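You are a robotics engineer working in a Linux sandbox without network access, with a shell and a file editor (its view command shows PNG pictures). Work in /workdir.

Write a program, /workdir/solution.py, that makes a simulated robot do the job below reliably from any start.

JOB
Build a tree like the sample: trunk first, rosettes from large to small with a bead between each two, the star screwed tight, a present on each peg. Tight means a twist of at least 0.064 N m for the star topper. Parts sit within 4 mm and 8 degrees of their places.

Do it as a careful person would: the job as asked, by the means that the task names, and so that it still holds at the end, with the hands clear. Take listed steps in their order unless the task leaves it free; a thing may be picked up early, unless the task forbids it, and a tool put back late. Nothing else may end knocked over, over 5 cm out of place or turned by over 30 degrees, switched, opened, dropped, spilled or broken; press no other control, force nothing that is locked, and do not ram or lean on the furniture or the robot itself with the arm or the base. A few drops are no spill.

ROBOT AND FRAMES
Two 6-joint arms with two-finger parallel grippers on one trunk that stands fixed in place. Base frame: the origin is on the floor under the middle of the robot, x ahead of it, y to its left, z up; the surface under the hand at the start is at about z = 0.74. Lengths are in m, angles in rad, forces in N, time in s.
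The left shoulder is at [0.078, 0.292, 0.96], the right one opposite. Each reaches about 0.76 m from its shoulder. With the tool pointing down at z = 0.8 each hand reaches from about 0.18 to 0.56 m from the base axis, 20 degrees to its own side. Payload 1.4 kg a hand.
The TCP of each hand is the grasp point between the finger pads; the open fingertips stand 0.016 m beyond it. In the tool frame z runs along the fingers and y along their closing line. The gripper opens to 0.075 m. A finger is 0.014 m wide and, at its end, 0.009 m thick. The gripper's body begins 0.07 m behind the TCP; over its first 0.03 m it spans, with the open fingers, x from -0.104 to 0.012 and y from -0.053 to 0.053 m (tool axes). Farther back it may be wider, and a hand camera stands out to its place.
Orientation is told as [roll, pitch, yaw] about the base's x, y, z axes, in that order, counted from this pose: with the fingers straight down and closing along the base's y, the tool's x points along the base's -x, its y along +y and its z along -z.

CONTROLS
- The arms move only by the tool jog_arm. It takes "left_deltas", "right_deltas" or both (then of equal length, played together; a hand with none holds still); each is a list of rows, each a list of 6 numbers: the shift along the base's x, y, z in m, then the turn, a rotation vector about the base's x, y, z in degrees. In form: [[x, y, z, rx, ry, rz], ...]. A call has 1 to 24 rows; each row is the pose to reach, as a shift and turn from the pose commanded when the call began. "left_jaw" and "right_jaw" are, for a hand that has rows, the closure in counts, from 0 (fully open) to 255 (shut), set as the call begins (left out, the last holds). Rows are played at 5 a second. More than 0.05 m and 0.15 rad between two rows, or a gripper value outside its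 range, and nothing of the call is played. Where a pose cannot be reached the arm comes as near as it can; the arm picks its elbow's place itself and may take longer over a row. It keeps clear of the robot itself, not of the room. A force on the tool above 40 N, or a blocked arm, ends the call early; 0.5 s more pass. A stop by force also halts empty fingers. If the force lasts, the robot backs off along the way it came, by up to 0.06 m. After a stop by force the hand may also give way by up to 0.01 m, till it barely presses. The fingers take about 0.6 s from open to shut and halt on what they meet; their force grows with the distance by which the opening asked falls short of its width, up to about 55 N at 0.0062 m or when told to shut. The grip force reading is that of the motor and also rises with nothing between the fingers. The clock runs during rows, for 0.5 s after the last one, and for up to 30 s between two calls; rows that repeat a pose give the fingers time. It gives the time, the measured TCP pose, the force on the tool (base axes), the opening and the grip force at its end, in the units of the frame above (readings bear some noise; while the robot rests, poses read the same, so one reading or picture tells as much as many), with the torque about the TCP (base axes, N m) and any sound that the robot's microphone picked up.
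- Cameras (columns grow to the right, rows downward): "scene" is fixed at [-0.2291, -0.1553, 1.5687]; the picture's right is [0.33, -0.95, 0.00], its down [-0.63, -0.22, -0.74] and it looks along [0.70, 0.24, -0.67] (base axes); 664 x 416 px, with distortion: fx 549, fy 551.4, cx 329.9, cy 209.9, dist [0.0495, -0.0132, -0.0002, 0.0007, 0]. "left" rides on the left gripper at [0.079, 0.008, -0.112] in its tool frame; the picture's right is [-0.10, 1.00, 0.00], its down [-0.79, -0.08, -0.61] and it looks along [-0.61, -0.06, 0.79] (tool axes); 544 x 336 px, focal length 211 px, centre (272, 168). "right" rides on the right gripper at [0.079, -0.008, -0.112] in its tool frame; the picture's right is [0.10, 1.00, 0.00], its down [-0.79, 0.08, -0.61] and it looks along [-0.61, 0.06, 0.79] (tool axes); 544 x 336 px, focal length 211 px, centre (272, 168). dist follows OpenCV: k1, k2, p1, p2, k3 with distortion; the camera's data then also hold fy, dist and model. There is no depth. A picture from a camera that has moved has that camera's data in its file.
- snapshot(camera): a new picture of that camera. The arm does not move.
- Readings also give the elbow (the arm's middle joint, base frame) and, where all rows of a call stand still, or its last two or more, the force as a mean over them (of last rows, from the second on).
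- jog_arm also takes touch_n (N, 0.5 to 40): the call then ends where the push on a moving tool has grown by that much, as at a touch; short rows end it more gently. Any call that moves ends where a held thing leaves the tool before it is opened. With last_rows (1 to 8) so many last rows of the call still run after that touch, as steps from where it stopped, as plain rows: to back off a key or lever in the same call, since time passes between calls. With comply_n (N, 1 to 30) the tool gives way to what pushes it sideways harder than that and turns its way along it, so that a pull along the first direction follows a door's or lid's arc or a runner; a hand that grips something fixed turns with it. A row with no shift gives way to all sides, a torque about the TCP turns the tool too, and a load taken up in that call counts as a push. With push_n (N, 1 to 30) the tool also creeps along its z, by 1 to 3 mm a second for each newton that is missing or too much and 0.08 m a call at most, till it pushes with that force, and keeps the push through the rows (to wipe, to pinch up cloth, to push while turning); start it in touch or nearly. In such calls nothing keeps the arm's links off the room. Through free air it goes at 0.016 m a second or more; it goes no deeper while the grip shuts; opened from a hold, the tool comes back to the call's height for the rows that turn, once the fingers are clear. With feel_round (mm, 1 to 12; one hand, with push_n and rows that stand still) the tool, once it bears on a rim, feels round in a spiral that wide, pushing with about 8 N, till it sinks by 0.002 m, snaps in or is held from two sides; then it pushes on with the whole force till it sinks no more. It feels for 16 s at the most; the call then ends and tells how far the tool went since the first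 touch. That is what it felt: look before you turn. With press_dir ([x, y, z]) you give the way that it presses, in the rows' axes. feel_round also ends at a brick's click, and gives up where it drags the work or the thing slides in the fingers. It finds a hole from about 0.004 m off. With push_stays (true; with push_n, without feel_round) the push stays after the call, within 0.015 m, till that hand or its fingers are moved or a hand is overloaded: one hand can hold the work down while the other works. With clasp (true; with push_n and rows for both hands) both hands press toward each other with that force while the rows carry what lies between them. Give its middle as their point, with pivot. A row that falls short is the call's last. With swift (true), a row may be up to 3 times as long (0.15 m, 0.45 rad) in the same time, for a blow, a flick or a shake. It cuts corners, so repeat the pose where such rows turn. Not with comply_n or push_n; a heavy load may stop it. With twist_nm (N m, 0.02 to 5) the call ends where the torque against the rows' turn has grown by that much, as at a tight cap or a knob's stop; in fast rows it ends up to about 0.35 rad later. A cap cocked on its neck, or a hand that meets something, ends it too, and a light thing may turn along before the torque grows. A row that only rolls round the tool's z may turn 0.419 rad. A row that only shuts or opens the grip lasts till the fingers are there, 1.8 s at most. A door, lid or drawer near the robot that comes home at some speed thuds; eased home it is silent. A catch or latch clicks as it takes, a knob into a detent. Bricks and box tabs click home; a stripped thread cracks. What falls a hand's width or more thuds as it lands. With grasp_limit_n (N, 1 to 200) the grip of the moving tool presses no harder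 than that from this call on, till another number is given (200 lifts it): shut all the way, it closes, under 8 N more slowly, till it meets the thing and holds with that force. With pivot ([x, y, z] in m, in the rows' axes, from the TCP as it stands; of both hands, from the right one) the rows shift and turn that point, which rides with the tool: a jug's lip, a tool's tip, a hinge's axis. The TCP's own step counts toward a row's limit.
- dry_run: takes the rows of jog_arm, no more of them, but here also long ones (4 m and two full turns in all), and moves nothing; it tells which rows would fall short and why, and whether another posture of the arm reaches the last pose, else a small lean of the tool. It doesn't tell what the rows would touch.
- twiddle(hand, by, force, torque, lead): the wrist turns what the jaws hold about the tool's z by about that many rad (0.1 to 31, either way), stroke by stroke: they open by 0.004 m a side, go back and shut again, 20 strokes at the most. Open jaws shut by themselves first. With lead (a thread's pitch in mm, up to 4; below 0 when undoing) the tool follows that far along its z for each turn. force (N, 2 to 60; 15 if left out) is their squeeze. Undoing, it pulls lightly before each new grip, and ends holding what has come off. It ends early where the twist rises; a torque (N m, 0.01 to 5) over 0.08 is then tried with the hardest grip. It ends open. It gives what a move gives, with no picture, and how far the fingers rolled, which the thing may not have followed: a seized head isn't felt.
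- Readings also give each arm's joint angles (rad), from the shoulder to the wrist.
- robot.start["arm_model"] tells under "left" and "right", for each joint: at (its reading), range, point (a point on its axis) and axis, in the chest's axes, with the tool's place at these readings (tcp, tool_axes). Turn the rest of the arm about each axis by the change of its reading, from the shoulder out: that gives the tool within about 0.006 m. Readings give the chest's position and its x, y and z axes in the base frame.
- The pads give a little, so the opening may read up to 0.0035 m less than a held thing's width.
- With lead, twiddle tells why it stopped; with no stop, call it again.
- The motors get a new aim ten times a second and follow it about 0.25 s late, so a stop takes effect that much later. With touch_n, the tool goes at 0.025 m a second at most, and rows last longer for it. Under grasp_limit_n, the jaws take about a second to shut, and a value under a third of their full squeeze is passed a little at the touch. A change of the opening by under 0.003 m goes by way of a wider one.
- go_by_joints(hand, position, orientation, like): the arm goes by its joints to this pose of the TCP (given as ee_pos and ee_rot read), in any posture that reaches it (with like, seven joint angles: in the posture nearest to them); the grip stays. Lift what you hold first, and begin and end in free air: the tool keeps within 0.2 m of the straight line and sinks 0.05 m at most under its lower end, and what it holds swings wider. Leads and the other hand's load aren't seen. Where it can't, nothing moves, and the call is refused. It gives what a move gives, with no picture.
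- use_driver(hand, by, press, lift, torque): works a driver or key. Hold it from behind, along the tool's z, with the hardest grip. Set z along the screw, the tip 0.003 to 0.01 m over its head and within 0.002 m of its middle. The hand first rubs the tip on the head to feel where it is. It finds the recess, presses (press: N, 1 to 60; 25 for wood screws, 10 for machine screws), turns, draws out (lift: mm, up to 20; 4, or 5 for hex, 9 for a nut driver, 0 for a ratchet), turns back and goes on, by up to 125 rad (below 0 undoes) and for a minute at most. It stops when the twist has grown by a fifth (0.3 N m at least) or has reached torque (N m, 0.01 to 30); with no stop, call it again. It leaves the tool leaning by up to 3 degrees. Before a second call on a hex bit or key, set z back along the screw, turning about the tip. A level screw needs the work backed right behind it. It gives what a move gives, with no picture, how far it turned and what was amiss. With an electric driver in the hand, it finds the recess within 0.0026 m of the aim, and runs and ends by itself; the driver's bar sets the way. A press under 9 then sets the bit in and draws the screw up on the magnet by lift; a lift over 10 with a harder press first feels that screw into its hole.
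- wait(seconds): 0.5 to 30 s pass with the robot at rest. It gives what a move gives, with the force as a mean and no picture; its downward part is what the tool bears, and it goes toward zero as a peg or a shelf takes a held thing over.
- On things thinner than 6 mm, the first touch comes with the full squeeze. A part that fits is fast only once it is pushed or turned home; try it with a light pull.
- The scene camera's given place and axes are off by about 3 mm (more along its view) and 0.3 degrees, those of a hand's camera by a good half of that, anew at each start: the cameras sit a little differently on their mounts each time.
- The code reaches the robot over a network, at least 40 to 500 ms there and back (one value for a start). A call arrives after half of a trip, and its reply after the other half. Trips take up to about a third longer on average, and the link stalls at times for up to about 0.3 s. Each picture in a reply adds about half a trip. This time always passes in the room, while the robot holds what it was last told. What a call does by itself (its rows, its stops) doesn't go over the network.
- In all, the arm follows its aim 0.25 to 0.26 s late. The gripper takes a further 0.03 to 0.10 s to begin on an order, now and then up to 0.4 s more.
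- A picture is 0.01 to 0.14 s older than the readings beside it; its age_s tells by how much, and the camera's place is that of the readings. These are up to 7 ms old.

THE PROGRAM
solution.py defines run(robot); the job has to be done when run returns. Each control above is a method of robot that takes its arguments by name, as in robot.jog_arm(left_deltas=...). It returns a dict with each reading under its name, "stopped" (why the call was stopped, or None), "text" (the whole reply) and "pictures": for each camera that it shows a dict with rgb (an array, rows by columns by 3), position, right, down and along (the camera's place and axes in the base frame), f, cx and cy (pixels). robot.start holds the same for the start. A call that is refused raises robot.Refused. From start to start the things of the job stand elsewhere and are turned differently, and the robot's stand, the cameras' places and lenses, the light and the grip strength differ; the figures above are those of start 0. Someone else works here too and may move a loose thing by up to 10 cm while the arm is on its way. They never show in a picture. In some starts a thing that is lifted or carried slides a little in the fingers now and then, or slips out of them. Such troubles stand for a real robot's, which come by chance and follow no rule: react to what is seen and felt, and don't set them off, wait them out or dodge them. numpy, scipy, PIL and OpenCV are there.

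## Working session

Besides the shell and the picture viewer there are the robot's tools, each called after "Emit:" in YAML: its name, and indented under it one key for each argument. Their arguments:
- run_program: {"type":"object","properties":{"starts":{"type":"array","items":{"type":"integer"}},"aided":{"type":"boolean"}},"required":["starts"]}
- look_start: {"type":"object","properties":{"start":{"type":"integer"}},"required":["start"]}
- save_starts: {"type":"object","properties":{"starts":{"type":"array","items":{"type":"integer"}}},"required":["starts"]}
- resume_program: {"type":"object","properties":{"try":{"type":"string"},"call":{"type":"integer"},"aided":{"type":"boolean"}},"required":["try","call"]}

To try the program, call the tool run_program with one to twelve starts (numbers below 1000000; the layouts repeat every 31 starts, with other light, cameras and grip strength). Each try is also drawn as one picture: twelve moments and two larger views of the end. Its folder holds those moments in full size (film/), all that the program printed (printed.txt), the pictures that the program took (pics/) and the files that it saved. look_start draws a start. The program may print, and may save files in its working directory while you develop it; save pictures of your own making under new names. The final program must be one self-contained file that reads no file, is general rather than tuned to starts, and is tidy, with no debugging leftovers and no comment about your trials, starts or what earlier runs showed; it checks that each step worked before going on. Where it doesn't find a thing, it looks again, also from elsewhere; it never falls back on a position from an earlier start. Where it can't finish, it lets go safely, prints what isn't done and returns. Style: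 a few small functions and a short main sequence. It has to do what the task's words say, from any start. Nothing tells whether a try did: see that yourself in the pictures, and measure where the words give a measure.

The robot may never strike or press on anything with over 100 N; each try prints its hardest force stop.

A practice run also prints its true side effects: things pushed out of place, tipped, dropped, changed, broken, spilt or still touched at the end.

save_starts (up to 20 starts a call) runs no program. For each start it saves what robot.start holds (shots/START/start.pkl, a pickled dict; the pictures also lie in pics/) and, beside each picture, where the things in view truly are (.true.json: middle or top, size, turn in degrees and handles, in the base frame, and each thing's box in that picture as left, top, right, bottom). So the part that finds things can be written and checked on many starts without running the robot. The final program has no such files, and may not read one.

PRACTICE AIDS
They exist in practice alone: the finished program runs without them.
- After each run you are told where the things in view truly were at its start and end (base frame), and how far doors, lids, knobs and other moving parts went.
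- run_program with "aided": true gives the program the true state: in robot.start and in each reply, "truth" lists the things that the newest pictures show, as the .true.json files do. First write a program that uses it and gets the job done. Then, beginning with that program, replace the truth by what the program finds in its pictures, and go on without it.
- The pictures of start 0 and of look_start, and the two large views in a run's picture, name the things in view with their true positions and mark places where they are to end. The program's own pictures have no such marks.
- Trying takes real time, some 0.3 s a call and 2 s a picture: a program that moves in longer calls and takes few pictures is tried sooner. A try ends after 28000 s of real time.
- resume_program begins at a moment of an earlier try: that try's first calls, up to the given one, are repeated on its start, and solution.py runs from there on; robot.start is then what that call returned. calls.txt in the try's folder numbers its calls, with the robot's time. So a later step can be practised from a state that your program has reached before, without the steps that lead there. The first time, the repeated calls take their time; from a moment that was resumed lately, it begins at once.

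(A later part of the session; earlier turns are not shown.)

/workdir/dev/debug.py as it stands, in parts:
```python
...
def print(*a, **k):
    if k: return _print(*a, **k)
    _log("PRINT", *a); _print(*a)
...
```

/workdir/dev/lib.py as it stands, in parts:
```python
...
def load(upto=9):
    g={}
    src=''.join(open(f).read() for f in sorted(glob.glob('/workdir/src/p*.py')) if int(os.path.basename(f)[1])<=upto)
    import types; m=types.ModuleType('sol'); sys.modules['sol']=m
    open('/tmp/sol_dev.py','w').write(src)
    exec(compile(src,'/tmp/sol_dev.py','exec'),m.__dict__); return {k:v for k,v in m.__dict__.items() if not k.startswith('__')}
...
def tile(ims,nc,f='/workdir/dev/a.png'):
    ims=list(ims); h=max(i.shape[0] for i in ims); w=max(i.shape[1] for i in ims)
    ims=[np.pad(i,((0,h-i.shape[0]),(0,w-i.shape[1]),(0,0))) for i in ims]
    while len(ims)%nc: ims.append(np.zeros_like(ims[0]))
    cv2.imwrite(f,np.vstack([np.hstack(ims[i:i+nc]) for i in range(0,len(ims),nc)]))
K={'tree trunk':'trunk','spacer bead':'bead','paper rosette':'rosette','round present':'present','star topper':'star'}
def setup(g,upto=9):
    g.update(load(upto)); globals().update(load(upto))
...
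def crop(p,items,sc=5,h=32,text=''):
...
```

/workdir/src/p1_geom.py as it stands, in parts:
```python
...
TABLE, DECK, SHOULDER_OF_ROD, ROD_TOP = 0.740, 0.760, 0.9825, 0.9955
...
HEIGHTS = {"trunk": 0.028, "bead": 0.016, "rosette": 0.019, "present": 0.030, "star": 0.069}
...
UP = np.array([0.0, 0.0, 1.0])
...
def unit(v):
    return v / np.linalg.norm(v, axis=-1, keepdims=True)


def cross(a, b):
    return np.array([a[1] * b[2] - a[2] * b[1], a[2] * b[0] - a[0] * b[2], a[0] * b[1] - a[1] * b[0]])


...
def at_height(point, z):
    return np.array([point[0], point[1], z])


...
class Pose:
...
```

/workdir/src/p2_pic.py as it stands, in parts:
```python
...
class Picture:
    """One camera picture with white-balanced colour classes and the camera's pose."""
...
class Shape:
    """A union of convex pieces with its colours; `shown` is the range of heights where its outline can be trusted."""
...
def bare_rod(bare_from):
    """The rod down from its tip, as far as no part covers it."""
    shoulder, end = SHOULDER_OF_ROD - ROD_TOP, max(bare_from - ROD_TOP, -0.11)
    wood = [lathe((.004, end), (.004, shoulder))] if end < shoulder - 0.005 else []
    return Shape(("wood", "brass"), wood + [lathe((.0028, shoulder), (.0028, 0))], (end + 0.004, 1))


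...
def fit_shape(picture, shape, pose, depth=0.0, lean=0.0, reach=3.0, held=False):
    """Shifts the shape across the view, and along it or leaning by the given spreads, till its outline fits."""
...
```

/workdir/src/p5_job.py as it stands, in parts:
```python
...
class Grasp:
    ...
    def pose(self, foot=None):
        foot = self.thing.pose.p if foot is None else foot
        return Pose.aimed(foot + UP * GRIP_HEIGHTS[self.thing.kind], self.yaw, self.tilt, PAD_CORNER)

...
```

```bash
cd /workdir; cat > dev/an.py <<'EOF'
"usage: an.py RUN n1 n2 ... : crops of the fits in these pictures"
import sys; sys.path.insert(0,'/workdir/dev')
from lib import *; setup(globals())
def load_run(run):
    P,F,cal=pickle.load(open(f'/workdir/runs/{run}/debug.pkl','rb'))[:3]
    return P,F,cal
def pic(P,n):
    d=P[n]; p=Picture(d['name'],d['data']); p.pose=Pose(*d['pose']); return p
def show(run,ns,sc=3,h=45,nc=5):
    P,F,cal=load_run(run); ims=[]
    for n in ns:
        p=pic(P,n); fs=[f for f in F if f['n']==n]
        if fs: ims.append(crop(p,[(Shape(*f['shape']),Pose(*f['fit'])) for f in fs],sc,h,f"#{n} "+' '.join('%.2f'%f['support'] for f in fs)))
        else: ims.append(cv2.resize(P[n]['data']['rgb'][::-1,::-1,::-1] if p.name!='scene' else P[n]['data']['rgb'][...,::-1],(2*h*sc,2*h*sc*336//544)))
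    tile(ims,min(nc,len(ims)))
if __name__=='__main__':
    show(sys.argv[1],[int(a) for a in sys.argv[2:]])
EOF
cat > /tmp/t.py <<'EOF'
import sys; sys.path.insert(0,'/workdir/dev')
from an import *
for run in ('009_start0','009_start3','009_start8'):
    P,F,cal=load_run(run); print(run)
    for n,d in enumerate(P):
        fs=[f for f in F if f['n']==n]
        if len(fs)==2 and d['truth']:
            T=d['truth']
            st=[t for t in T if 'stand' in t['name']]
            held=[t for t in T if t['centre'][2]>0.99 and t['name'] in K and t['centre'][0]<0.75]
            if not held or not st: print(n,'no truth',[t['name'] for t in held],len(st)); continue
            h=held[0]; tip=np.array([*st[0]['centre'][:2],ROD_TOP]); foot=np.array(h['centre'])-UP*HEIGHTS[K[h['name']]]/2
            p=pic(P,n); row=unit(cross(tip-p.pose.p,UP))
            print(n,d['name'][0],K[h['name']][:4],'true off',((foot-tip)*1e3).round(1),'tilt',h.get('tilt'),'lateral true %.1f meas %.1f'%(row@(foot-tip)*1e3,row@(fs[0]['fit'][0]-fs[1]['fit'][0])*1e3),'sup %.2f %.2f'%(fs[0]['support'],fs[1]['support']))
print(st[0],h)
EOF
python /tmp/t.py
```

```text
009_start0
8 l trun true off [-4.   2.   8.5] tilt 0 lateral true 0.4 meas -0.1 sup 0.50 0.94
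9 r trun true off [-4.   2.   8.5] tilt 0 lateral true -4.5 meas -3.2 sup 0.71 0.92
10 l trun true off [-1.   1.  12.5] tilt 0 lateral true -0.3 meas -0.9 sup 0.52 0.95
11 r trun true off [-1.   1.  12.5] tilt 0 lateral true -1.4 meas -0.5 sup 0.67 0.90
14 l rose true off [3. 2. 7.] tilt 1 lateral true -3.3 meas -3.5 sup 0.81 0.52
15 r rose true off [3. 2. 7.] tilt 1 lateral true 1.7 meas 2.5 sup 0.57 0.89
16 l rose true off [ 0.  2. 12.] tilt 0 lateral true -1.7 meas -2.4 sup 0.81 0.53
17 r rose true off [ 0.  2. 12.] tilt 0 lateral true -0.9 meas 0.4 sup 0.62 0.90
20 r bead true off [ 4.  -2.  17.5] tilt 1 lateral true 4.3 meas 5.2 sup 0.73 0.89
21 l bead true off [ 4.  -2.  17.5] tilt 1 lateral true -1.8 meas -2.0 sup 0.63 0.95
22 r bead true off [ 1.   1.  10.5] tilt 1 lateral true -0.0 meas 1.1 sup 0.70 0.92
23 l bead true off [ 1.   1.  10.5] tilt 1 lateral true -1.4 meas -1.5 sup 0.62 0.97
24 r bead true off [-2.   1.  16.5] tilt 1 lateral true -2.1 meas -1.1 sup 0.73 0.92
25 l bead true off [-2.   1.  16.5] tilt 1 lateral true 0.9 meas 0.2 sup 0.67 0.98
28 r rose true off [ 2.  1. 12.] tilt 0 lateral true 0.7 meas 1.7 sup 0.64 0.75
29 l rose true off [ 2.  1. 12.] tilt 0 lateral true -2.2 meas -2.4 sup 0.52 0.98
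32 l bead true off [ 0.   4.  12.5] tilt 1 lateral true -3.4 meas -3.0 sup 0.64 0.95
33 r bead true off [ 0.   4.  12.5] tilt 1 lateral true -1.8 meas -0.7 sup 0.68 0.90
34 l bead true off [-1.   3.  12.5] tilt 1 lateral true -2.1 meas -1.9 sup 0.67 0.96
35 r bead true off [-1.   3.  12.5] tilt 1 lateral true -2.3 meas -0.7 sup 0.66 0.92
38 l rose true off [ 7.  2. 11.] tilt 1 lateral true -5.4 meas -6.0 sup 0.84 0.78
39 r rose true off [ 7.  2. 10.] tilt 1 lateral true 5.3 meas 6.9 sup 0.62 0.90
40 l rose true off [ 1.  1. 11.] tilt 1 lateral true -1.4 meas -1.5 sup 0.68 0.84
41 r rose true off [ 1.  1. 11.] tilt 1 lateral true 0.4 meas 1.9 sup 0.57 0.89
44 l bead true off [ 1.   4.  12.5] tilt 1 lateral true -3.9 meas -3.8 sup 0.74 0.96
45 r bead true off [ 1.   4.  12.5] tilt 1 lateral true -0.9 meas -0.2 sup 0.63 0.89
46 l bead true off [ 2.   0.  14.5] tilt 0 lateral true -1.0 meas -1.0 sup 0.71 0.96
47 r bead true off [ 2.   0.  14.5] tilt 0 lateral true 1.8 meas 2.5 sup 0.64 0.92
50 r rose true off [-1. -3. 11.] tilt 1 lateral true 1.4 meas 2.9 sup 0.78 0.92
51 l rose true off [-1. -3. 11.] tilt 1 lateral true 2.7 meas 2.2 sup 0.62 0.98
52 r rose true off [ 1. -1. 14.] tilt 1 lateral true 1.4 meas 1.8 sup 0.78 0.92
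53 l rose true off [ 1. -1. 14.] tilt 1 lateral true -0.1 meas -0.7 sup 0.57 0.98
56 l bead true off [-4.   1.   9.5] tilt 1 lateral true 1.2 meas 1.4 sup 0.64 0.88
57 r bead true off [-4.   1.   9.5] tilt 1 lateral true -4.0 meas -3.7 sup 0.63 0.94
58 l bead true off [ 1.  -1.  13.5] tilt 0 lateral true 0.4 meas 0.6 sup 0.64 0.90
59 r bead true off [ 1.  -1.  13.5] tilt 0 lateral true 1.4 meas 1.8 sup 0.63 0.91
62 l rose true off [ 7. -1. 15.] tilt 1 lateral true -2.8 meas -3.4 sup 0.61 0.93
63 r rose true off [ 7. -1. 15.] tilt 1 lateral true 6.7 meas 7.9 sup 0.52 0.96
64 l rose true off [ 1.  0. 12.] tilt 1 lateral true -0.5 meas -1.1 sup 0.64 0.91
65 r rose true off [ 1.  0. 12.] tilt 1 lateral true 0.9 meas 2.0 sup 0.52 0.95
66 l rose true off [ 5. -4. 14.] tilt 3 lateral true 0.9 meas 0.2 sup 0.62 0.90
67 r rose true off [ 5. -4. 14.] tilt 3 lateral true 6.3 meas 7.1 sup 0.57 0.97
68 l rose true off [-1. -1. 11.] tilt 3 lateral true 1.4 meas 0.3 sup 0.64 0.91
69 r rose true off [-1. -1. 11.] tilt 3 lateral true -0.4 meas 0.9 sup 0.57 0.96
72 l bead true off [-6.  -5.  13.5] tilt 0 lateral true 7.2 meas 7.1 sup 0.78 0.84
73 r bead true off [-6.  -5.  13.5] tilt 0 lateral true -3.0 meas -2.1 sup 0.59 1.00
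74 l bead true off [ 1.   1.  15.5] tilt 0 lateral true -1.4 meas -0.6 sup 0.78 0.88
75 r bead true off [ 1.   1.  15.5] tilt 0 lateral true 0.4 meas 1.1 sup 0.58 0.93
009_start3
16 l trun true off [-1.   2.   2.5] tilt 4 lateral true -1.3 meas -1.8 sup 0.39 0.83
17 r trun true off [-1.   2.   2.5] tilt 4 lateral true -1.9 meas -1.4 sup 0.52 0.92
36 l rose true off [ 0. -1.  2.] tilt 0 lateral true 0.9 meas -0.2 sup 0.80 0.30
37 r rose true off [ 0. -1.  2.] tilt 0 lateral true 0.5 meas 1.2 sup 0.43 0.92
40 l bead true off [ 4.   0.  13.5] tilt 3 lateral true -2.0 meas -2.9 sup 0.38 0.93
41 r bead true off [ 4.   0.  13.5] tilt 3 lateral true 3.5 meas 4.1 sup 0.66 0.98
42 l bead true off [ 1.   1.  12.5] tilt 4 lateral true -1.4 meas -2.3 sup 0.38 0.95
43 r bead true off [ 1.   1.  12.5] tilt 4 lateral true 0.4 meas 1.0 sup 0.66 0.98
52 l bead true off [ 3.   0.  15.5] tilt 2 lateral true -1.5 meas -2.2 sup 0.39 0.94
53 r bead true off [ 3.   0.  15.5] tilt 2 lateral true 2.6 meas 2.1 sup 0.61 0.94
62 l bead true off [ 3.   4.  14.5] tilt 1 lateral true -5.0 meas -4.8 sup 0.45 0.94
63 r bead true off [ 3.   3.  14.5] tilt 1 lateral true 1.1 meas 0.7 sup 0.58 0.98
64 l bead true off [ 1.  -1.  15.5] tilt 1 lateral true 0.4 meas 0.2 sup 0.48 0.91
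65 r bead true off [ 1.  -1.  15.5] tilt 0 lateral true 1.4 meas 1.5 sup 0.59 0.96
009_start8
8 r trun true off [-1.  -2.  14.5] tilt 0 lateral true 1.3 meas 1.3 sup 0.66 0.89
9 l trun true off [-1.  -2.  14.5] tilt 0 lateral true 1.8 meas 1.7 sup 0.67 0.94
12 l rose true off [-4.  5. 12.] tilt 0 lateral true -0.5 meas -0.3 sup 0.81 0.34
13 r rose true off [-4.  5. 12.] tilt 0 lateral true -6.3 meas -6.3 sup 0.43 0.90
14 l rose true off [ 1.  2. 13.] tilt 1 lateral true -2.1 meas -1.9 sup 0.78 0.38
15 r rose true off [ 1.  2. 13.] tilt 1 lateral true -0.7 meas -0.3 sup 0.38 0.87
18 r bead true off [-4.  -4.  13.5] tilt 1 lateral true 1.7 meas 2.3 sup 0.91 0.94
19 l bead true off [-4.  -4.  13.5] tilt 1 lateral true 5.3 meas 4.9 sup 0.24 0.86
20 r bead true off [-2.  -3.  15.5] tilt 1 lateral true 1.8 meas 2.6 sup 0.89 0.95
21 l bead true off [-2.  -3.  15.5] tilt 1 lateral true 3.1 meas 2.6 sup 0.41 0.88
22 r bead true off [-1.  -1.  11.5] tilt 1 lateral true 0.5 meas 1.1 sup 0.92 0.93
23 l bead true off [-1.  -1.  11.5] tilt 1 lateral true 1.3 meas 0.5 sup 0.39 0.90
32 r bead true off [-3.  -2.  14.5] tilt 0 lateral true 0.4 meas 0.9 sup 0.83 0.94
33 l bead true off [-3.  -2.  14.5] tilt 0 lateral true 3.6 meas 2.2 sup 0.26 0.95
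{'name': 'tree stand', 'centre': [0.52, -0.103, 0.868], 'size': [0.215, 0.12, 0.256], 'yaw': -90.0, 'tilt': 0, 'foot_top_z': [0.74, 0.995]} {'name': 'spacer bead', 'centre': [0.517, -0.105, 1.018], 'size': [0.022, 0.022, 0.016], 'yaw': 1.0, 'tilt': 0, 'foot_top_z': [1.01, 1.026]}
```

```bash
cd /workdir; python - <<'EOF'
import sys; sys.path.insert(0,'/workdir/dev')
from an import *
ims=[]
for run,ns in (('009_start0',[22,23,40,41,16]),('009_start3',[42,43,36,37,16]),('009_start8',[18,19,12,13,32])):
    P,F,cal=load_run(run)
    for n in ns:
        p=pic(P,n); fs=[f for f in F if f['n']==n]
        ims.append(crop(p,[(Shape(*f['shape']),Pose(*f['fit'])) for f in fs],3,58,f"{run[-1]}#{n} {p.name[0]} "+' '.join('%.2f'%f['support'] for f in fs)))
tile(ims,5)
EOF
```

```text
(no output)
```

View /workdir/dev/a.png

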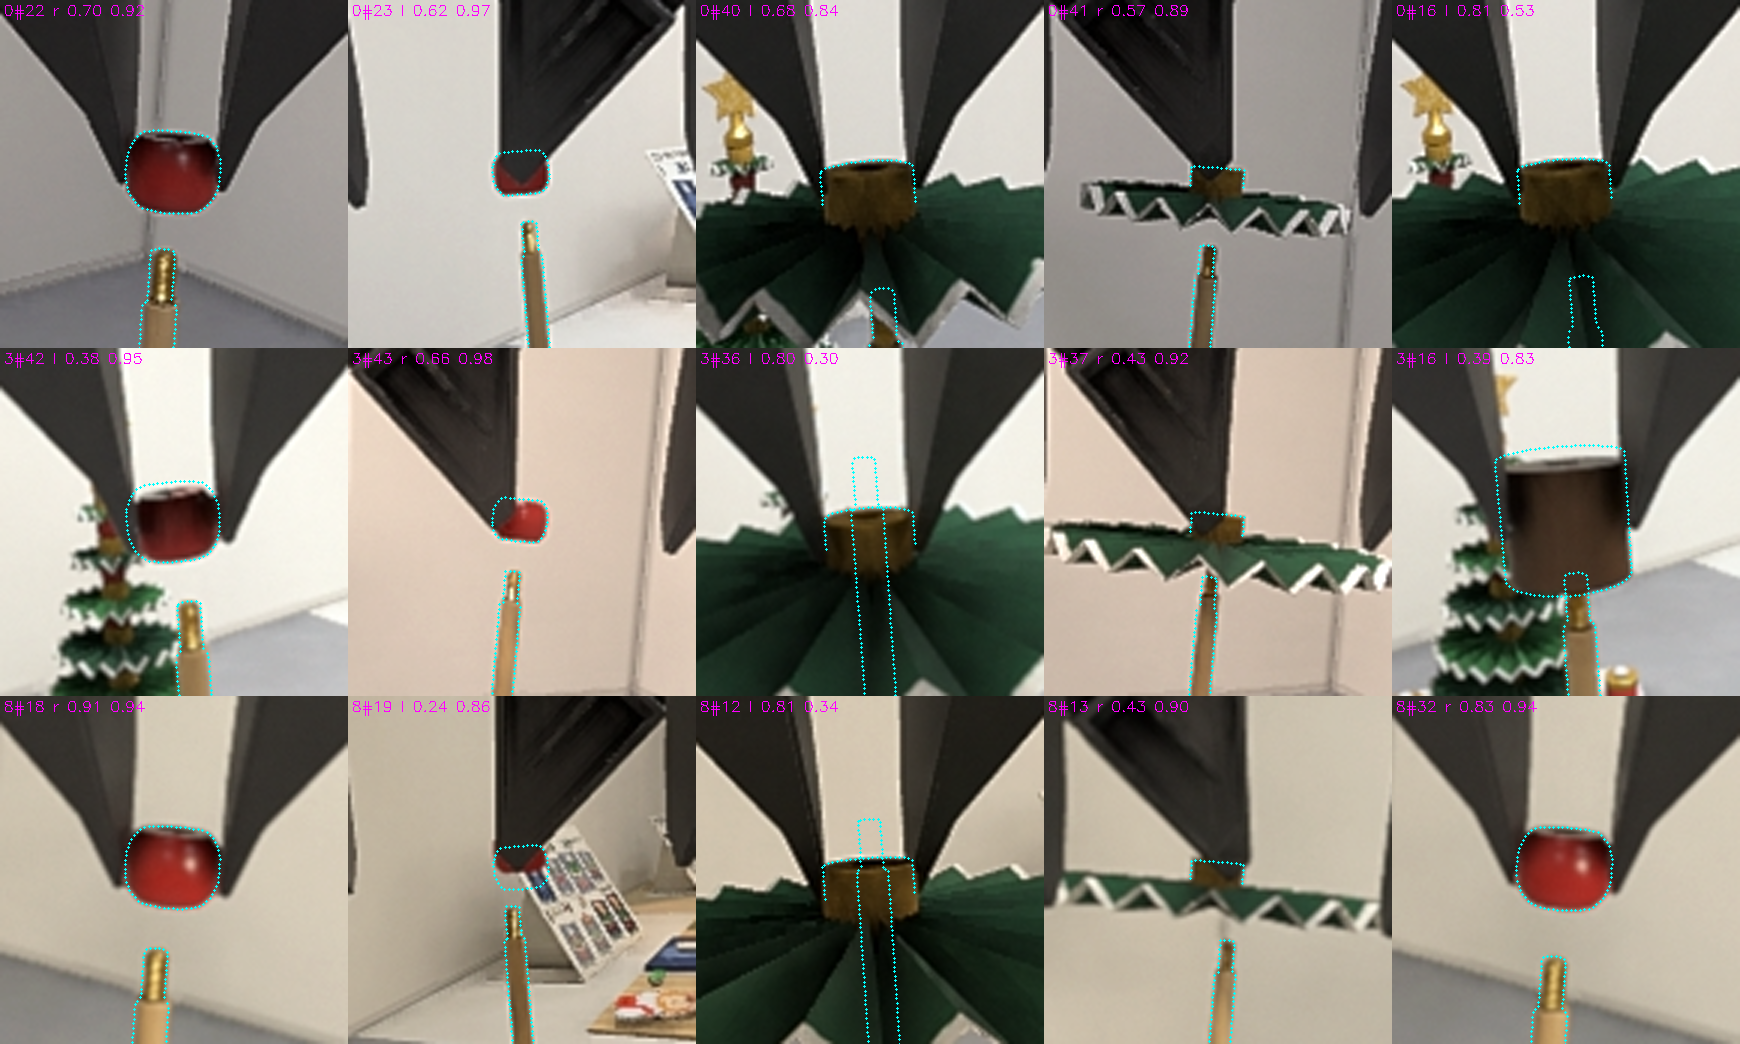

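```bash
cd /workdir; grep -v "locate" runs/009_start3/log.txt | cut -c1-150 | sed -e 's/       play/ p/' -e 's/ Tz.*//' | awk 'NR>7' | head -95
```

```text
  35.7 p 14 l 1 at [389.0, -77.3, 781.4] yt -48 47 lag [-2.7, -0.6, -0.6] w 51.8 F [-1.7, 1.2, 1.9]
  35.7 TAKE trunk r15 left yaw+1 tilt 47 gap 22 [398.2, -91.2, 740.8] call 15
  37.2 p 16 l 2 at [398.4, -90.7, 756.4] yt -49 47 lag [0.2, 0.5, 0.7] w 51.8 F [0.2, -0.2, 0.8]
  38.4 p 17 l 1 at [399.1, -89.7, 750.6] yt -49 47 lag [0.9, 1.5, 0.9] w 51.8 F [-0.3, -0.3, 0.7]
  41.6 p 18 l 5 at [399.7, -90.5, 750.3] yt -49 47 lag [1.5, 0.7, 0.6] w 27.5 F [-0.8, 1.6, -0.5]
  42.9 p 19 l 1 at [399.3, -88.3, 785.0] yt -49 47 lag [1.0, 2.9, -4.6] w 27.5 F [1.7, -1.5, -1.7]
  42.9 took; width 27.5 foot-corner [-0.3, 0.4, -9.6]
  42.9 CALL 20 jog_arm stopped: None heard: None ['right hand out of reach, approached as far as the arm can']
  46.6 p 20 r 3 at [454.5, -32.6, 1026.1] yt 59 56 lag [0.0, 0.0, 0.0] w 74.9 F [1.1, 0.1, 0.7]
  46.6 PRINT trouble: the right arm stopped: right hand out of reach, approached as far as the arm can
  46.6 CALL 21 jog_arm stopped: None heard: None ['right hand out of reach, approached as far as the arm can']
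  47.6 p 21 r 1 at [454.4, -32.7, 1026.1] yt 59 56 lag [0.0, 0.0, 0.0] w 74.9 F [0.8, -1.2, 0.3]
  47.6 PRINT trouble: the right arm stopped: right hand out of reach, approached as far as the arm can
  54.9 p 22 l 5 at [640.9, 140.3, 789.3] yt -36 47 lag [0.5, 0.6, -0.3] w 27.5 F [-2.9, 0.3, 0.4]
  56.8 p 23 l 1 at [641.4, 139.6, 750.0] yt -36 47 lag [1.0, -0.1, 2.3] w 27.5 F [-5.4, 0.1, 3.3]
  58.0 p 24 l 2 at [641.8, 139.8, 750.2] yt -36 47 lag [1.4, 0.0, 2.5] w 41.4 F [-0.8, 1.0, 0.7]
  59.3 p 25 l 1 at [609.6, 163.0, 756.8] yt -35 47 lag [1.9, 0.1, -2.7] w 41.4 F [3.2, -0.3, -2.3]
  62.8 p 26 l 3 at [270.0, 151.9, 1022.3] yt -5 8 lag [1.9, 1.6, -1.2] w 74.6 F [1.3, -0.5, 0.5]
  65.9 p 28 r 1 at [266.7, -151.2, 1022.1] yt 5 8 lag [-1.3, -1.0, -1.4] w 74.9 F [-0.6, -0.7, -1.1]
  67.7 p 30 l 1 at [343.3, 168.1, 1045.6] yt -15 33 lag [-1.7, -0.5, 1.3] w 74.6 F [0.6, -0.8, 1.3]
  69.5 p 32 r 1 at [345.1, -167.7, 1044.6] yt 15 33 lag [0.2, 1.0, 0.4] w 74.9 F [-0.6, -0.1, -0.3]
  71.6 p 34 l 1 at [319.8, 358.8, 1033.7] yt 5 22 lag [-2.3, -1.4, 0.1] w 74.6 F [-2.1, -0.4, -1.0]
  73.7 p 36 r 1 at [319.2, -361.6, 1034.7] yt -5 22 lag [-3.0, -1.4, 1.0] w 74.9 F [0.0, 0.1, -0.8]
  73.7 SURVEY [508.5, 62.2, 995.5] yaw 90.5 [('be', 11, 389, -15), ('be', 11, 486, 223), ('pr', 14, 555, 208), ('tr', 15, 640, 141), ('be', 11, 386, 1
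  81.0 p 39 l 1 at [629.2, 146.6, 783.8] yt -25 44 lag [3.1, -1.0, 1.7] w 54.0 F [-3.3, 0.0, 0.6]
  81.0 TAKE trunk r15 left yaw-10 tilt 44 gap 16 [642.7, 138.6, 741.5] call 40
  82.4 p 41 l 2 at [644.2, 140.2, 756.4] yt -25 44 lag [1.5, 1.6, -0.1] w 52.4 F [-1.7, 1.5, 0.9]
  83.7 p 42 l 1 at [644.0, 139.6, 752.3] yt -26 44 lag [1.4, 1.0, 1.8] w 52.4 F [-2.4, 0.5, 0.2]
  84.5 p 43 l 1 at [642.1, 138.5, 749.4] yt -26 44 lag [-0.5, -0.1, -1.1] w 52.4 F [0.3, 0.0, 0.9]
  87.9 p 44 l 5 at [641.8, 138.3, 749.0] yt -26 44 lag [-0.8, -0.3, -1.5] w 27.2 F [0.0, 0.0, 0.2]
  89.2 p 45 l 1 at [638.6, 139.0, 782.0] yt -26 44 lag [-4.1, 0.4, -8.3] w 27.2 F [0.5, -0.9, -0.7]
  89.2 took; width 27.2 foot-corner [0.6, -0.3, -7.5]
  91.9 p 46 r 1 at [456.1, -25.6, 1012.3] yt 59 56 lag [0.3, -0.3, -1.1] w 74.9 F [-1.5, 0.2, 0.8]
  95.5 p 47 l 5 at [504.5, 62.6, 1008.6] yt -28 43 lag [-3.3, 0.1, -7.2] w 27.2 F [-3.1, 2.4, -1.3]
  95.5 offset [-0.4, 2.1, 0.7] top-pin [-3.1, -1.9, 4.8]
  96.8 p 50 l 1 at [506.0, 59.6, 1009.5] yt -28 44 lag [1.1, -1.0, -2.4] w 27.2 F [3.1, -1.1, 1.3]
  97.7 p 51 l 1 at [504.8, 60.3, 1010.3] yt -28 44 lag [-0.1, -0.3, -1.6] w 27.2 F [0.0, -0.3, 0.6]
  99.1 p 52 l 1 at [504.8, 60.6, 1001.3] yt -28 44 lag [-0.1, 0.0, 0.9] w 27.2 F [1.8, -0.5, -0.2]
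 100.5 p 53 l 1 at [505.3, 60.6, 995.0] yt -28 45 lag [0.3, 0.1, 3.4] w 27.2 F [0.6, -0.8, 1.5]
 101.7 p 54 l 1 at [505.8, 60.4, 988.6] yt -28 45 lag [0.8, -0.2, 3.3] w 27.2 F [1.4, -0.5, 0.0]
 103.0 p 55 l 1 at [506.1, 60.4, 984.3] yt -28 45 lag [1.1, -0.2, 5.4] w 27.2 F [0.6, 0.0, 0.2]
 103.0 sink True [1.3, -0.2, -23.5]
 109.7 p 57 l 27 at [508.0, 60.1, 781.7] yt -28 60 lag [1.6, 0.3, 5.8] w 27.2 F [0.2, 0.3, 1.3]
 110.9 p 58 l 2 at [507.8, 60.1, 781.1] yt -28 60 lag [1.4, 0.3, 5.3] w 41.2 F [-0.4, 0.1, 0.6]
 112.1 p 59 l 1 at [468.4, 80.5, 788.0] yt -28 59 lag [-2.7, 1.9, 0.5] w 41.2 F [1.5, -0.3, -1.1]
 115.7 p 61 l 3 at [669.3, 278.6, 777.7] yt -2 45 lag [-1.9, -0.3, 4.5] w 43.2 F [-4.4, 0.3, 1.4]
 115.7 TAKE rosette r68 left yaw+0 tilt 44 gap 14 [689.3, 276.4, 741.0] call 62
 117.2 p 63 l 2 at [689.6, 278.8, 760.5] yt -2 44 lag [0.3, 2.3, 1.6] w 43.2 F [1.9, 0.7, -0.5]
 118.4 p 64 l 1 at [690.5, 276.9, 755.9] yt -2 44 lag [1.2, 0.4, 2.8] w 43.2 F [0.2, -0.2, 0.2]
 119.2 p 65 l 1 at [690.1, 276.3, 753.0] yt -2 44 lag [0.7, -0.1, -0.1] w 43.2 F [3.0, -0.3, 0.3]
 123.1 p 66 l 5 at [688.8, 276.1, 749.8] yt -2 44 lag [-0.6, -0.4, -3.3] w 0.0 F [0.0, 0.2, -0.8]
 124.3 p 67 l 2 at [688.8, 276.2, 749.9] yt -2 44 lag [-0.6, -0.3, -3.2] w 42.6 F [-0.1, 0.4, -0.1]
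 125.1 p 68 l 1 at [673.7, 275.9, 767.2] yt -2 44 lag [-0.6, -1.1, -5.9] w 42.6 F [4.9, -0.6, -0.9]
 125.1 PRINT trouble: the fingers closed to 0 mm on the rosette
 128.5 p 69 l 1 at [270.4, 149.0, 1016.3] yt -5 8 lag [2.2, -1.2, -7.3] w 74.8 F [1.6, -0.8, 0.3]
 131.6 p 71 r 1 at [269.3, -151.1, 1020.1] yt 6 8 lag [1.2, -0.9, -3.5] w 74.9 F [0.0, 0.3, -0.5]
 133.3 p 73 l 1 at [340.2, 166.0, 1045.1] yt -15 33 lag [-4.8, -2.5, 0.8] w 74.8 F [1.6, -0.5, 0.9]
 135.1 p 75 r 1 at [343.4, -167.3, 1044.5] yt 15 33 lag [-1.5, 1.3, 0.2] w 74.9 F [0.3, 0.7, 0.0]
 137.2 p 77 l 1 at [320.5, 361.0, 1036.8] yt 5 22 lag [-1.5, 0.8, 3.2] w 74.8 F [-0.8, -0.3, -1.8]
 139.2 p 79 r 1 at [324.5, -360.9, 1033.7] yt -5 22 lag [2.3, -0.7, 0.0] w 74.9 F [-1.2, 1.0, -1.0]
 139.2 SURVEY [508.6, 62.2, 995.5] yaw 90.5 [('be', 11, 389, -14), ('be', 11, 486, 223), ('pr', 14, 555, 208), ('be', 11, 386, 189), ('be', 11, 384, 7
 146.6 p 82 l 1 at [682.7, 280.7, 776.2] yt -2 44 lag [-2.8, -1.0, 3.3] w 45.7 F [-5.0, 0.0, 0.3]
 146.6 TAKE rosette r67 left yaw+0 tilt 44 gap 14 [706.6, 278.3, 740.9] call 83
 148.6 p 84 l 2 at [709.7, 279.5, 764.7] yt -2 45 lag [3.1, 1.2, 5.6] w 42.9 F [1.2, 1.0, -0.4]
 150.0 p 85 l 1 at [708.2, 279.0, 749.7] yt -2 44 lag [1.6, 0.7, -3.2] w 42.9 F [-2.7, -0.2, 0.3]
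 150.8 p 86 l 1 at [707.4, 279.3, 749.9] yt -2 44 lag [0.8, 1.0, -3.0] w 42.9 F [-4.4, -0.3, 0.6]
 151.7 p 87 l 1 at [707.3, 277.8, 750.4] yt -2 44 lag [0.7, -0.5, -2.5] w 42.9 F [0.5, 0.9, -0.8]
 152.5 p 88 l 1 at [707.0, 277.6, 750.4] yt -2 44 lag [0.4, -0.7, -2.5] w 42.9 F [2.1, 0.2, -0.9]
 153.3 p 89 l 1 at [705.4, 278.7, 749.9] yt -2 44 lag [-1.2, 0.4, -2.9] w 42.9 F [-1.3, 0.0, 0.2]
 154.1 p 90 l 1 at [704.8, 278.3, 750.2] yt -2 43 lag [-1.7, -0.0, -2.5] w 42.9 F [-0.6, -0.5, 0.6]
 158.2 p 91 l 5 at [705.9, 277.7, 756.9] yt -2 44 lag [-0.6, -0.6, 4.1] w 0.2 F [0.3, 0.2, -0.3]
 159.6 p 92 l 2 at [705.3, 278.0, 756.2] yt -2 44 lag [-1.2, -0.3, 3.4] w 42.4 F [0.4, -0.3, 0.7]
 160.4 p 93 l 1 at [688.8, 277.8, 769.9] yt -2 43 lag [-2.6, -0.9, -2.8] w 42.4 F [3.5, 0.4, -1.7]
 160.4 PRINT trouble: the fingers closed to 0 mm on the rosette
 163.8 p 94 l 1 at [268.1, 148.1, 1027.4] yt -5 8 lag [0.2, -2.1, 3.9] w 74.7 F [2.7, -0.3, 2.4]
 166.0 p 96 r 1 at [268.8, -150.9, 1023.8] yt 5 8 lag [0.7, -0.7, 0.2] w 74.9 F [-1.7, -1.7, -1.4]
 168.0 p 98 l 1 at [342.1, 169.3, 1046.5] yt -15 33 lag [-2.9, 0.6, 2.3] w 74.7 F [2.0, -1.5, 1.5]
 169.9 p 100 r 1 at [343.2, -165.9, 1045.0] yt 15 33 lag [-1.6, 2.7, 0.8] w 74.9 F [-0.3, 0.3, -1.1]
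 172.2 p 102 l 1 at [318.9, 359.7, 1035.7] yt 5 22 lag [-3.1, -0.5, 2.1] w 74.7 F [1.9, 1.5, 1.6]
 174.2 p 104 r 1 at [326.4, -359.5, 1033.7] yt -5 22 lag [4.2, 0.6, 0.0] w 74.9 F [0.2, -1.0, 0.9]
 174.2 SURVEY [508.9, 61.9, 995.5] yaw 91.0 [('be', 11, 389, -15), ('be', 11, 486, 223), ('pr', 14, 555, 208), ('be', 11, 386, 189), ('be', 11, 392, 1
 181.4 p 107 l 1 at [700.3, 283.8, 777.1] yt -2 45 lag [3.4, 2.6, 3.9] w 47.5 F [4.6, 0.4, -0.3]
 181.4 TAKE rosette r68 left yaw+0 tilt 44 gap 14 [719.3, 278.0, 741.1] call 108
 182.9 p 109 l 2 at [716.8, 279.0, 749.8] yt -2 43 lag [-2.4, 0.9, -8.9] w 43.0 F [5.5, 1.1, -0.7]
 183.7 p 110 l 1 at [724.0, 278.0, 760.4] yt -2 45 lag [4.6, 0.0, 7.0] w 43.0 F [-3.0, 0.1, 0.4]
 184.6 p 111 l 1 at [721.6, 277.5, 759.4] yt -2 46 lag [2.0, -0.6, 5.8] w 43.0 F [-6.7, 0.6, 1.2]
 185.4 p 112 l 1 at [715.4, 277.7, 750.8] yt -2 45 lag [-4.1, -0.4, -2.5] w 43.0 F [4.0, 0.4, -1.1]
 186.3 p 113 l 1 at [720.0, 277.9, 752.3] yt -2 45 lag [0.6, -0.2, -1.0] w 43.0 F [2.6, -1.0, 0.2]
 189.7 p 114 l 5 at [719.1, 277.8, 750.1] yt -2 45 lag [-0.4, -0.3, -3.2] w 20.1 F [-0.2, 0.1, 0.5]
 190.9 p 115 l 1 at [717.3, 277.4, 778.0] yt -2 44 lag [-2.0, -0.7, -15.0] w 20.1 F [1.6, 0.1, -0.5]
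 190.9 took; width 20.1 foot-corner [0.0, -0.0, -9.1]
 193.8 p 116 r 1 at [452.9, -27.9, 1011.7] yt 59 56 lag [-3.3, -2.4, -1.7] w 74.9 F [-2.8, -0.9, -1.3]
 198.0 p 117 l 5 at [508.1, 60.6, 1007.0] yt -28 45 lag [-0.7, -1.3, -10.5] w 20.1 F [2.7, -1.4, 0.8]
 198.0 offset [0.9, -0.8, -1.2] top-pin [-1.5, -0.6, 3.6]
 199.4 p 120 l 1 at [507.7, 60.3, 1007.9] yt -28 45 lag [0.5, -1.1, -4.4] w 20.1 F [0.0, -0.8, -0.2]
```

```bash
cd /workdir; cat > /tmp/t.py <<'EOF'
import sys,re; sys.path.insert(0,'/workdir/dev')
from an import *
for run in ('009_start0','009_start3','009_start8'):
    P,F,cal=load_run(run); print(run, {k:np.r_[np.degrees(v[:6]),v[6:12]*1e3].round(1).tolist() for k,v in cal.items() if k!='scene'})
    for line in open(f'/workdir/runs/{run}/log.txt'):
        m=re.search(r'TAKE (\w+) r(\d+) (\w+).*tilt (\d+).*(\[.*\]) call (\d+)',line)
        if m:
            seen=np.array(eval(m[5]))/1e3; n=[i for i,d in enumerate(P) if d['call']==int(m[6])][0]
            t=min([t for t in P[n]['truth'] if K.get(t['name'])==m[1]],key=lambda t:np.linalg.norm(np.array(t['centre'][:2])-seen[:2]))
            foot=at_height(t['centre'],TABLE); p=pic(P,n); h=unit(at_height(foot-p.pose.p,0))
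            e=(seen-foot)*1e3
            print(n,m[1][:4],m[2],m[3][0],foot[:2],'err along %.1f side %.1f z %.1f'%(e@h,e@cross(UP,h),e[2]))
EOF
python /tmp/t.py; grep -v "locate" runs/009_start3/log.txt | cut -c1-150 | sed -e 's/       play/ p/' -e 's/ Tz.*//' | awk 'NR>118' | grep -v "w 74\.[0-9] F" | head -60
```

```text
009_start0 {'left': [0.3, 0.3, -0.2, -2.9, -2.4, 1.3, -2.6, -0.1, -0.3, 0.4, 1.0, 3.4], 'right': [-0.0, 0.5, 0.1, -0.0, 0.4, 1.3, -2.5, -1.2, -0.3, -1.6, 0.2, -0.4]}
7 trun 15 l [ 0.362 -0.124] err along 0.1 side -5.9 z 1.4
13 rose 69 l [0.59  0.304] err along -3.2 side -2.3 z -0.1
19 bead 11 r [ 0.446 -0.079] err along -4.3 side 2.7 z -1.7
27 rose 61 r [ 0.642 -0.086] err along -5.0 side 0.5 z -2.5
31 bead 11 l [0.469 0.258] err along -3.9 side -0.2 z -0.2
37 rose 52 l [0.47  0.486] err along -2.9 side 1.3 z 0.7
43 bead 11 l [0.356 0.189] err along -2.2 side -1.1 z -0.1
49 rose 43 r [ 0.536 -0.283] err along -4.8 side -2.3 z -2.2
55 bead 11 l [0.342 0.093] err along -0.7 side -4.3 z 0.0
61 rose 34 l [0.382 0.267] err along -5.0 side -0.6 z -0.5
71 bead 11 l [0.331 0.013] err along 1.0 side -4.3 z 0.0
77 rose 27 l [ 0.487 -0.167] err along -1.1 side -7.9 z 1.9
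009_start3 {'left': [-0.9, -0.2, -0.3, -2.6, 1.9, -3.5, -1.8, -2.8, -3.1, -0.4, 1.2, 0.0], 'right': [-0.4, 0.3, -0.0, -2.5, 1.6, 0.6, -0.1, 1.9, -4.4, -2.3, 0.6, 2.9]}
7 trun 15 l [ 0.404 -0.089] err along -2.1 side -5.9 z 0.8
15 trun 15 l [0.648 0.143] err along -2.8 side -6.3 z 1.5
19 rose 68 l [0.693 0.281] err along -3.4 side -4.8 z 1.0
27 rose 67 l [0.708 0.284] err along -1.1 side -5.8 z 0.9
35 rose 68 l [0.719 0.284] err along 0.7 side -6.0 z 1.1
39 bead 11 l [ 0.392 -0.014] err along -2.1 side -4.1 z -0.3
51 bead 11 l [0.491 0.226] err along -4.9 side -5.3 z -1.1
61 bead 11 l [0.389 0.191] err along -3.2 side -4.2 z -1.9
009_start8 {'left': [-0.2, 0.5, 0.4, 2.4, 1.7, -1.2, -1.1, 4.4, 1.3, 1.3, 2.3, 0.5], 'right': [0.0, 0.9, 0.1, -1.6, 0.7, -0.2, 1.7, -0.2, 0.3, -1.6, 1.8, 1.6]}
7 trun 15 r [ 0.406 -0.237] err along 1.2 side 0.8 z 0.2
11 rose 70 l [0.644 0.149] err along 1.5 side 6.8 z -0.3
17 bead 11 r [0.414 0.054] err along 3.1 side 4.1 z 0.1
31 bead 11 r [ 0.397 -0.051] err along 0.9 side 2.7 z 0.0
 228.3 p 136 l 5 at [508.3, 63.7, 1010.3] yt -28 47 lag [-0.0, 1.4, -0.2] w 19.1 F [-3.6, 2.0, -2.1]
 228.3 offset [4.9, 0.4, 10.8] top-pin [-4.9, 1.1, 2.0]
 229.9 p 139 l 1 at [505.3, 64.7, 1010.0] yt -28 47 lag [1.9, 1.3, -2.5] w 19.1 F [-1.1, -0.5, -0.8]
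 229.9 offset [1.9, 1.3, 9.7] top-pin [-4.9, 1.1, 2.7]
 231.5 p 142 l 1 at [502.6, 62.3, 1003.6] yt -28 47 lag [-0.8, -1.0, -0.6] w 19.1 F [0.5, -0.4, 1.0]
 232.3 p 143 l 1 at [502.7, 62.8, 1003.5] yt -28 47 lag [-0.7, -0.5, -0.7] w 19.1 F [0.0, -0.1, -0.4]
 233.2 p 144 l 1 at [503.1, 62.9, 1003.6] yt -28 47 lag [-0.3, -0.4, -0.6] w 19.1 F [-0.5, -0.1, -0.8]
 234.6 p 145 l 1 at [503.7, 63.0, 996.0] yt -28 47 lag [0.3, -0.3, 2.4] w 19.1 F [3.3, -1.6, 1.0]
 235.8 p 146 l 1 at [503.2, 62.6, 988.2] yt -28 47 lag [-0.1, -0.7, 2.2] w 19.1 F [-0.1, 0.7, 0.7]
 237.0 p 147 l 1 at [503.2, 62.5, 981.9] yt -28 48 lag [-0.2, -0.8, 3.7] w 19.1 F [0.7, -0.4, 0.6]
 238.3 p 148 l 1 at [503.0, 62.0, 975.4] yt -28 48 lag [-0.4, -1.2, 3.3] w 19.1 F [0.8, 0.3, 0.0]
 238.3 sink True [-0.5, -1.3, -24.9]
 238.3 CALL 149 jog_arm stopped: stopped in row 10 (left hand): the held thing left the tool; the commanded pose is now the measured one heard: thud [
 240.8 p 149 l 21 at [503.3, 63.5, 923.7] yt -28 59 lag [0.0, 0.0, 0.0] w 0.1 F [-2.0, 1.5, 1.4]
 240.8 PRINT trouble: the left arm stopped: stopped in row 10 (left hand): the held thing left the tool; the commanded pose is now the measured one
 254.1 SURVEY [509.2, 62.1, 995.5] yaw 89.5 [('be', 11, 486, 223), ('ro', 32, 546, 286), ('be', 11, 386, 189), ('be', 11, 384, 70), ('be', 11, 392, 11
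 261.8 p 163 l 1 at [467.6, 226.1, 768.7] yt -11 47 lag [-3.5, 0.2, -1.1] w 45.2 F [-1.1, 0.5, 0.8]
 261.8 TAKE bead r11 left yaw+0 tilt 47 gap 16 [485.1, 221.8, 738.9] call 164
 263.3 p 165 l 2 at [485.7, 222.4, 748.8] yt -11 47 lag [0.7, 0.6, 1.0] w 45.2 F [-0.8, 1.3, 1.7]
 264.5 p 166 l 1 at [486.2, 221.1, 742.9] yt -10 47 lag [1.1, -0.8, 0.9] w 45.2 F [-0.1, 0.2, 0.4]
 267.9 p 167 l 5 at [486.2, 221.8, 742.7] yt -10 47 lag [1.1, -0.1, 0.6] w 19.4 F [0.4, -0.1, 0.6]
 269.2 p 168 l 1 at [484.0, 221.7, 780.6] yt -10 47 lag [-1.1, -0.2, -1.4] w 19.4 F [0.8, 0.7, -0.8]
 269.2 took; width 19.4 foot-corner [-1.1, 0.2, -3.8]
 275.2 p 170 l 3 at [508.7, 61.1, 1014.2] yt -28 47 lag [-1.4, -0.5, 2.0] w 19.4 F [-2.8, 0.5, -1.5]
 275.2 offset [2.9, 0.8, 12.3] top-pin [-4.3, -1.3, 2.7]
 277.2 p 173 l 1 at [507.0, 59.8, 1004.4] yt -28 47 lag [1.1, -0.5, -1.6] w 19.4 F [2.7, -0.3, 1.6]
 278.1 p 174 l 1 at [506.2, 61.5, 1004.2] yt -28 47 lag [0.3, 1.1, -1.8] w 19.4 F [-1.9, 0.7, 0.3]
 278.9 p 175 l 1 at [505.3, 60.0, 1004.6] yt -28 47 lag [-0.6, -0.3, -1.4] w 19.4 F [1.1, 0.5, -0.1]
 280.4 p 176 l 1 at [505.9, 59.0, 995.9] yt -28 48 lag [0.0, -1.3, 1.2] w 19.4 F [2.7, -1.4, 0.5]
 281.6 p 177 l 1 at [506.2, 58.7, 988.2] yt -28 48 lag [0.3, -1.6, 2.1] w 19.4 F [0.8, -0.1, 1.5]
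 282.9 p 178 l 1 at [508.5, 58.8, 988.1] yt -28 49 lag [2.5, -1.5, 9.4] w 19.4 F [-0.4, 0.2, 3.2]
 285.7 p 179 l 11 at [508.8, 60.0, 988.0] yt -27 49 lag [2.7, -0.3, 9.4] w 19.4 F [-1.9, 0.4, 1.7]
 288.5 p 180 l 11 at [508.6, 59.6, 988.0] yt -27 49 lag [2.6, -0.8, 9.5] w 19.4 F [-1.3, 0.5, 2.0]
 291.8 p 181 l 11 at [509.1, 59.5, 988.3] yt -28 49 lag [3.0, -0.8, 9.7] w 19.4 F [0.3, 0.3, 3.4]
 291.8 sink False [3.3, -0.9, -13.7]
 293.2 p 182 l 1 at [506.4, 59.9, 1016.2] yt -28 48 lag [0.5, -0.5, 1.0] w 19.4 F [-1.0, 0.6, 0.0]
 293.2 PRINT trouble: the bead does not go onto the rod
 301.1 p 183 l 3 at [680.6, 237.1, 788.1] yt -45 48 lag [-0.3, -2.0, 4.1] w 19.4 F [-4.8, -1.0, -0.3]
 302.9 p 184 l 1 at [682.9, 238.6, 745.4] yt -45 48 lag [2.0, -0.5, 3.5] w 19.4 F [-1.1, 0.5, -0.1]
 304.1 p 185 l 2 at [682.3, 238.5, 742.8] yt -46 48 lag [1.5, -0.6, 1.0] w 33.4 F [-0.8, 0.0, 0.6]
 305.4 p 186 l 1 at [654.9, 265.1, 746.8] yt -46 47 lag [-0.6, 0.2, -6.8] w 33.4 F [2.1, 0.4, -0.7]
 309.1 p 187 l 3 at [267.9, 152.3, 1021.6] yt -5 8 lag [-0.1, 2.0, -1.9] w 75.0 F [0.1, -0.9, -0.3]
 314.1 p 191 l 1 at [344.8, 166.9, 1045.0] yt -15 33 lag [-0.3, -1.6, 0.6] w 75.0 F [2.3, -0.8, 1.2]
 318.2 p 195 l 1 at [325.1, 360.4, 1031.4] yt 5 22 lag [3.0, 0.3, -2.3] w 75.0 F [0.6, -0.8, 0.1]
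 320.2 SURVEY [509.8, 62.7, 995.5] yaw 90.5 [('be', 11, 675, 236), ('be', 11, 386, 190), ('be', 11, 392, 118), ('be', 11, 384, 70), ('ro', 51, 453, 42
 329.3 p 200 l 1 at [373.5, 192.6, 775.1] yt -19 47 lag [1.8, -1.7, 5.1] w 45.0 F [-0.2, -1.0, 1.6]
 329.3 TAKE bead r11 left yaw+0 tilt 47 gap 16 [384.5, 188.2, 738.1] call 201
 330.8 p 202 l 2 at [382.2, 187.3, 746.8] yt -19 47 lag [-2.3, -0.8, -0.3] w 45.0 F [0.2, 0.3, 1.0]
 332.0 p 203 l 1 at [382.8, 188.1, 738.7] yt -19 47 lag [-1.8, -0.0, -2.3] w 45.0 F [-0.2, 0.5, 1.6]
 332.9 p 204 l 1 at [383.6, 189.8, 738.3] yt -18 47 lag [-1.0, 1.6, -2.7] w 45.0 F [-0.6, 0.2, -1.4]
 333.7 p 205 l 1 at [385.8, 188.3, 741.4] yt -19 47 lag [1.2, 0.2, 0.3] w 45.0 F [0.1, -0.4, 0.2]
 336.9 p 206 l 5 at [385.6, 188.6, 741.1] yt -19 47 lag [1.1, 0.4, 0.1] w 19.5 F [0.6, 0.6, 0.4]
 338.1 p 207 l 1 at [386.0, 188.7, 781.6] yt -19 47 lag [1.5, 0.5, 0.6] w 19.5 F [-0.5, -0.2, -0.8]
 338.1 took; width 19.5 foot-corner [-0.8, 0.3, -3.0]
 344.0 p 209 l 3 at [509.6, 63.4, 1012.3] yt -28 46 lag [-1.0, 1.1, 0.9] w 19.5 F [-2.5, 1.4, -0.7]
 344.0 offset [2.9, 3.8, 11.5] top-pin [-3.9, -2.7, 2.2]
 345.4 p 212 l 1 at [507.8, 58.6, 1014.0] yt -28 47 lag [1.2, -0.8, 0.3] w 19.5 F [-0.7, 1.7, -1.4]
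 345.4 offset [1.1, -0.9, 12.5] top-pin [-3.9, -2.7, 3.0]
 347.3 p 215 l 1 at [507.5, 58.8, 1003.6] yt -28 47 lag [0.8, -0.6, -1.8] w 19.5 F [0.4, -0.4, 1.4]
 348.1 p 216 l 1 at [506.7, 59.1, 1003.9] yt -28 47 lag [0.0, -0.3, -1.5] w 19.5 F [1.2, -0.9, 0.2]
```

```bash
cd /workdir; cat > /tmp/t.py <<'EOF'
import sys; sys.path.insert(0,'/workdir/dev')
from an import *
for run in ('009_start0','009_start3','009_start8'):
    P,F,cal=load_run(run); out={'left':[],'right':[]}
    for n,d in enumerate(P):
        fs=[f for f in F if f['n']==n]
        if len(fs)==2 and fs[1]['support']>.8 and fs[0]['support']>.35:
            T=d['truth']; st=[t for t in T if 'stand' in t['name']]
            h=[t for t in T if t['centre'][2]>0.99 and t['name'] in K and t['centre'][0]<0.75][0]
            tip=np.array([*st[0]['centre'][:2],ROD_TOP]); foot=np.array(h['centre'])-UP*HEIGHTS[K[h['name']]]/2
            p=pic(P,n); row=unit(cross(tip-p.pose.p,UP)); sh=Shape(*fs[1]['shape']); po=Pose(*fs[1]['fit'])
            a=fit_shape(p,sh,po,lean=.03); b=fit_shape(p,bare_rod(.965),po)
            c=fit_shape(p,Shape(*fs[0]['shape']),Pose(*fs[0]['fit']),held=True)
            own=np.linalg.norm(p.pose.p-tip)<.2
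            out[d['name']].append([own,(row@(fs[0]['fit'][0]-po.p)-row@(foot-tip))*1e3,row@(a.pose.p-po.p)*1e3,np.degrees(row@a.pose.R[:,2]),row@(b.pose.p-po.p)*1e3,row@(c.pose.p-fs[0]['fit'][0])*1e3])
    for k,v in out.items():
        v=np.array(v)
        for own in (1,0):
            w=v[v[:,0]==own]
            if len(w): print(run,k,'own' if own else 'side',len(w),'err,leanshift,lean,short,held',w[:,1:].mean(0).round(2),w[:,1:].std(0).round(2))
P,F,cal=load_run('009_start8'); ims=[]
for n in (19,21,23,33):
    p=pic(P,n); f=[f for f in F if f['n']==n][0]
    ims.append(crop(p,[(Shape(*f['shape']),Pose(*f['fit']))],8,22))
tile(ims,4)
EOF
python /tmp/t.py
```

```text
009_start0 left own 15 err,leanshift,lean,short,held [-0.18 -0.26 -0.45 -0.18 -0.  ] [0.49 0.08 0.1  0.07 0.06]
009_start0 left side 6 err,leanshift,lean,short,held [-0.38 -0.44 -0.48 -0.33 -0.  ] [0.21 0.04 0.04 0.02 0.01]
009_start0 right own 5 err,leanshift,lean,short,held [ 0.99  0.66  0.89  0.45 -0.01] [0.34 0.02 0.03 0.03 0.01]
009_start0 right side 18 err,leanshift,lean,short,held [ 1.01  0.87  1.09  0.59 -0.  ] [0.38 0.25 0.06 0.25 0.02]
009_start3 left own 6 err,leanshift,lean,short,held [-0.51 -0.18 -0.29 -0.1   0.02] [0.38 0.1  0.14 0.06 0.05]
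009_start3 right side 7 err,leanshift,lean,short,held [ 0.22  0.85  0.84  0.64 -0.  ] [0.48 0.04 0.02 0.04 0.  ]
009_start8 left side 3 err,leanshift,lean,short,held [-0.49 -0.11 -0.13 -0.07  0.  ] [0.31 0.11 0.12 0.03 0.01]
009_start8 right own 5 err,leanshift,lean,short,held [0.5  0.44 0.57 0.33 0.05] [0.28 0.05 0.01 0.06 0.02]
009_start8 right side 2 err,leanshift,lean,short,held [0.22 0.26 0.66 0.1  0.  ] [0.13 0.01 0.01 0.01 0.  ]
```

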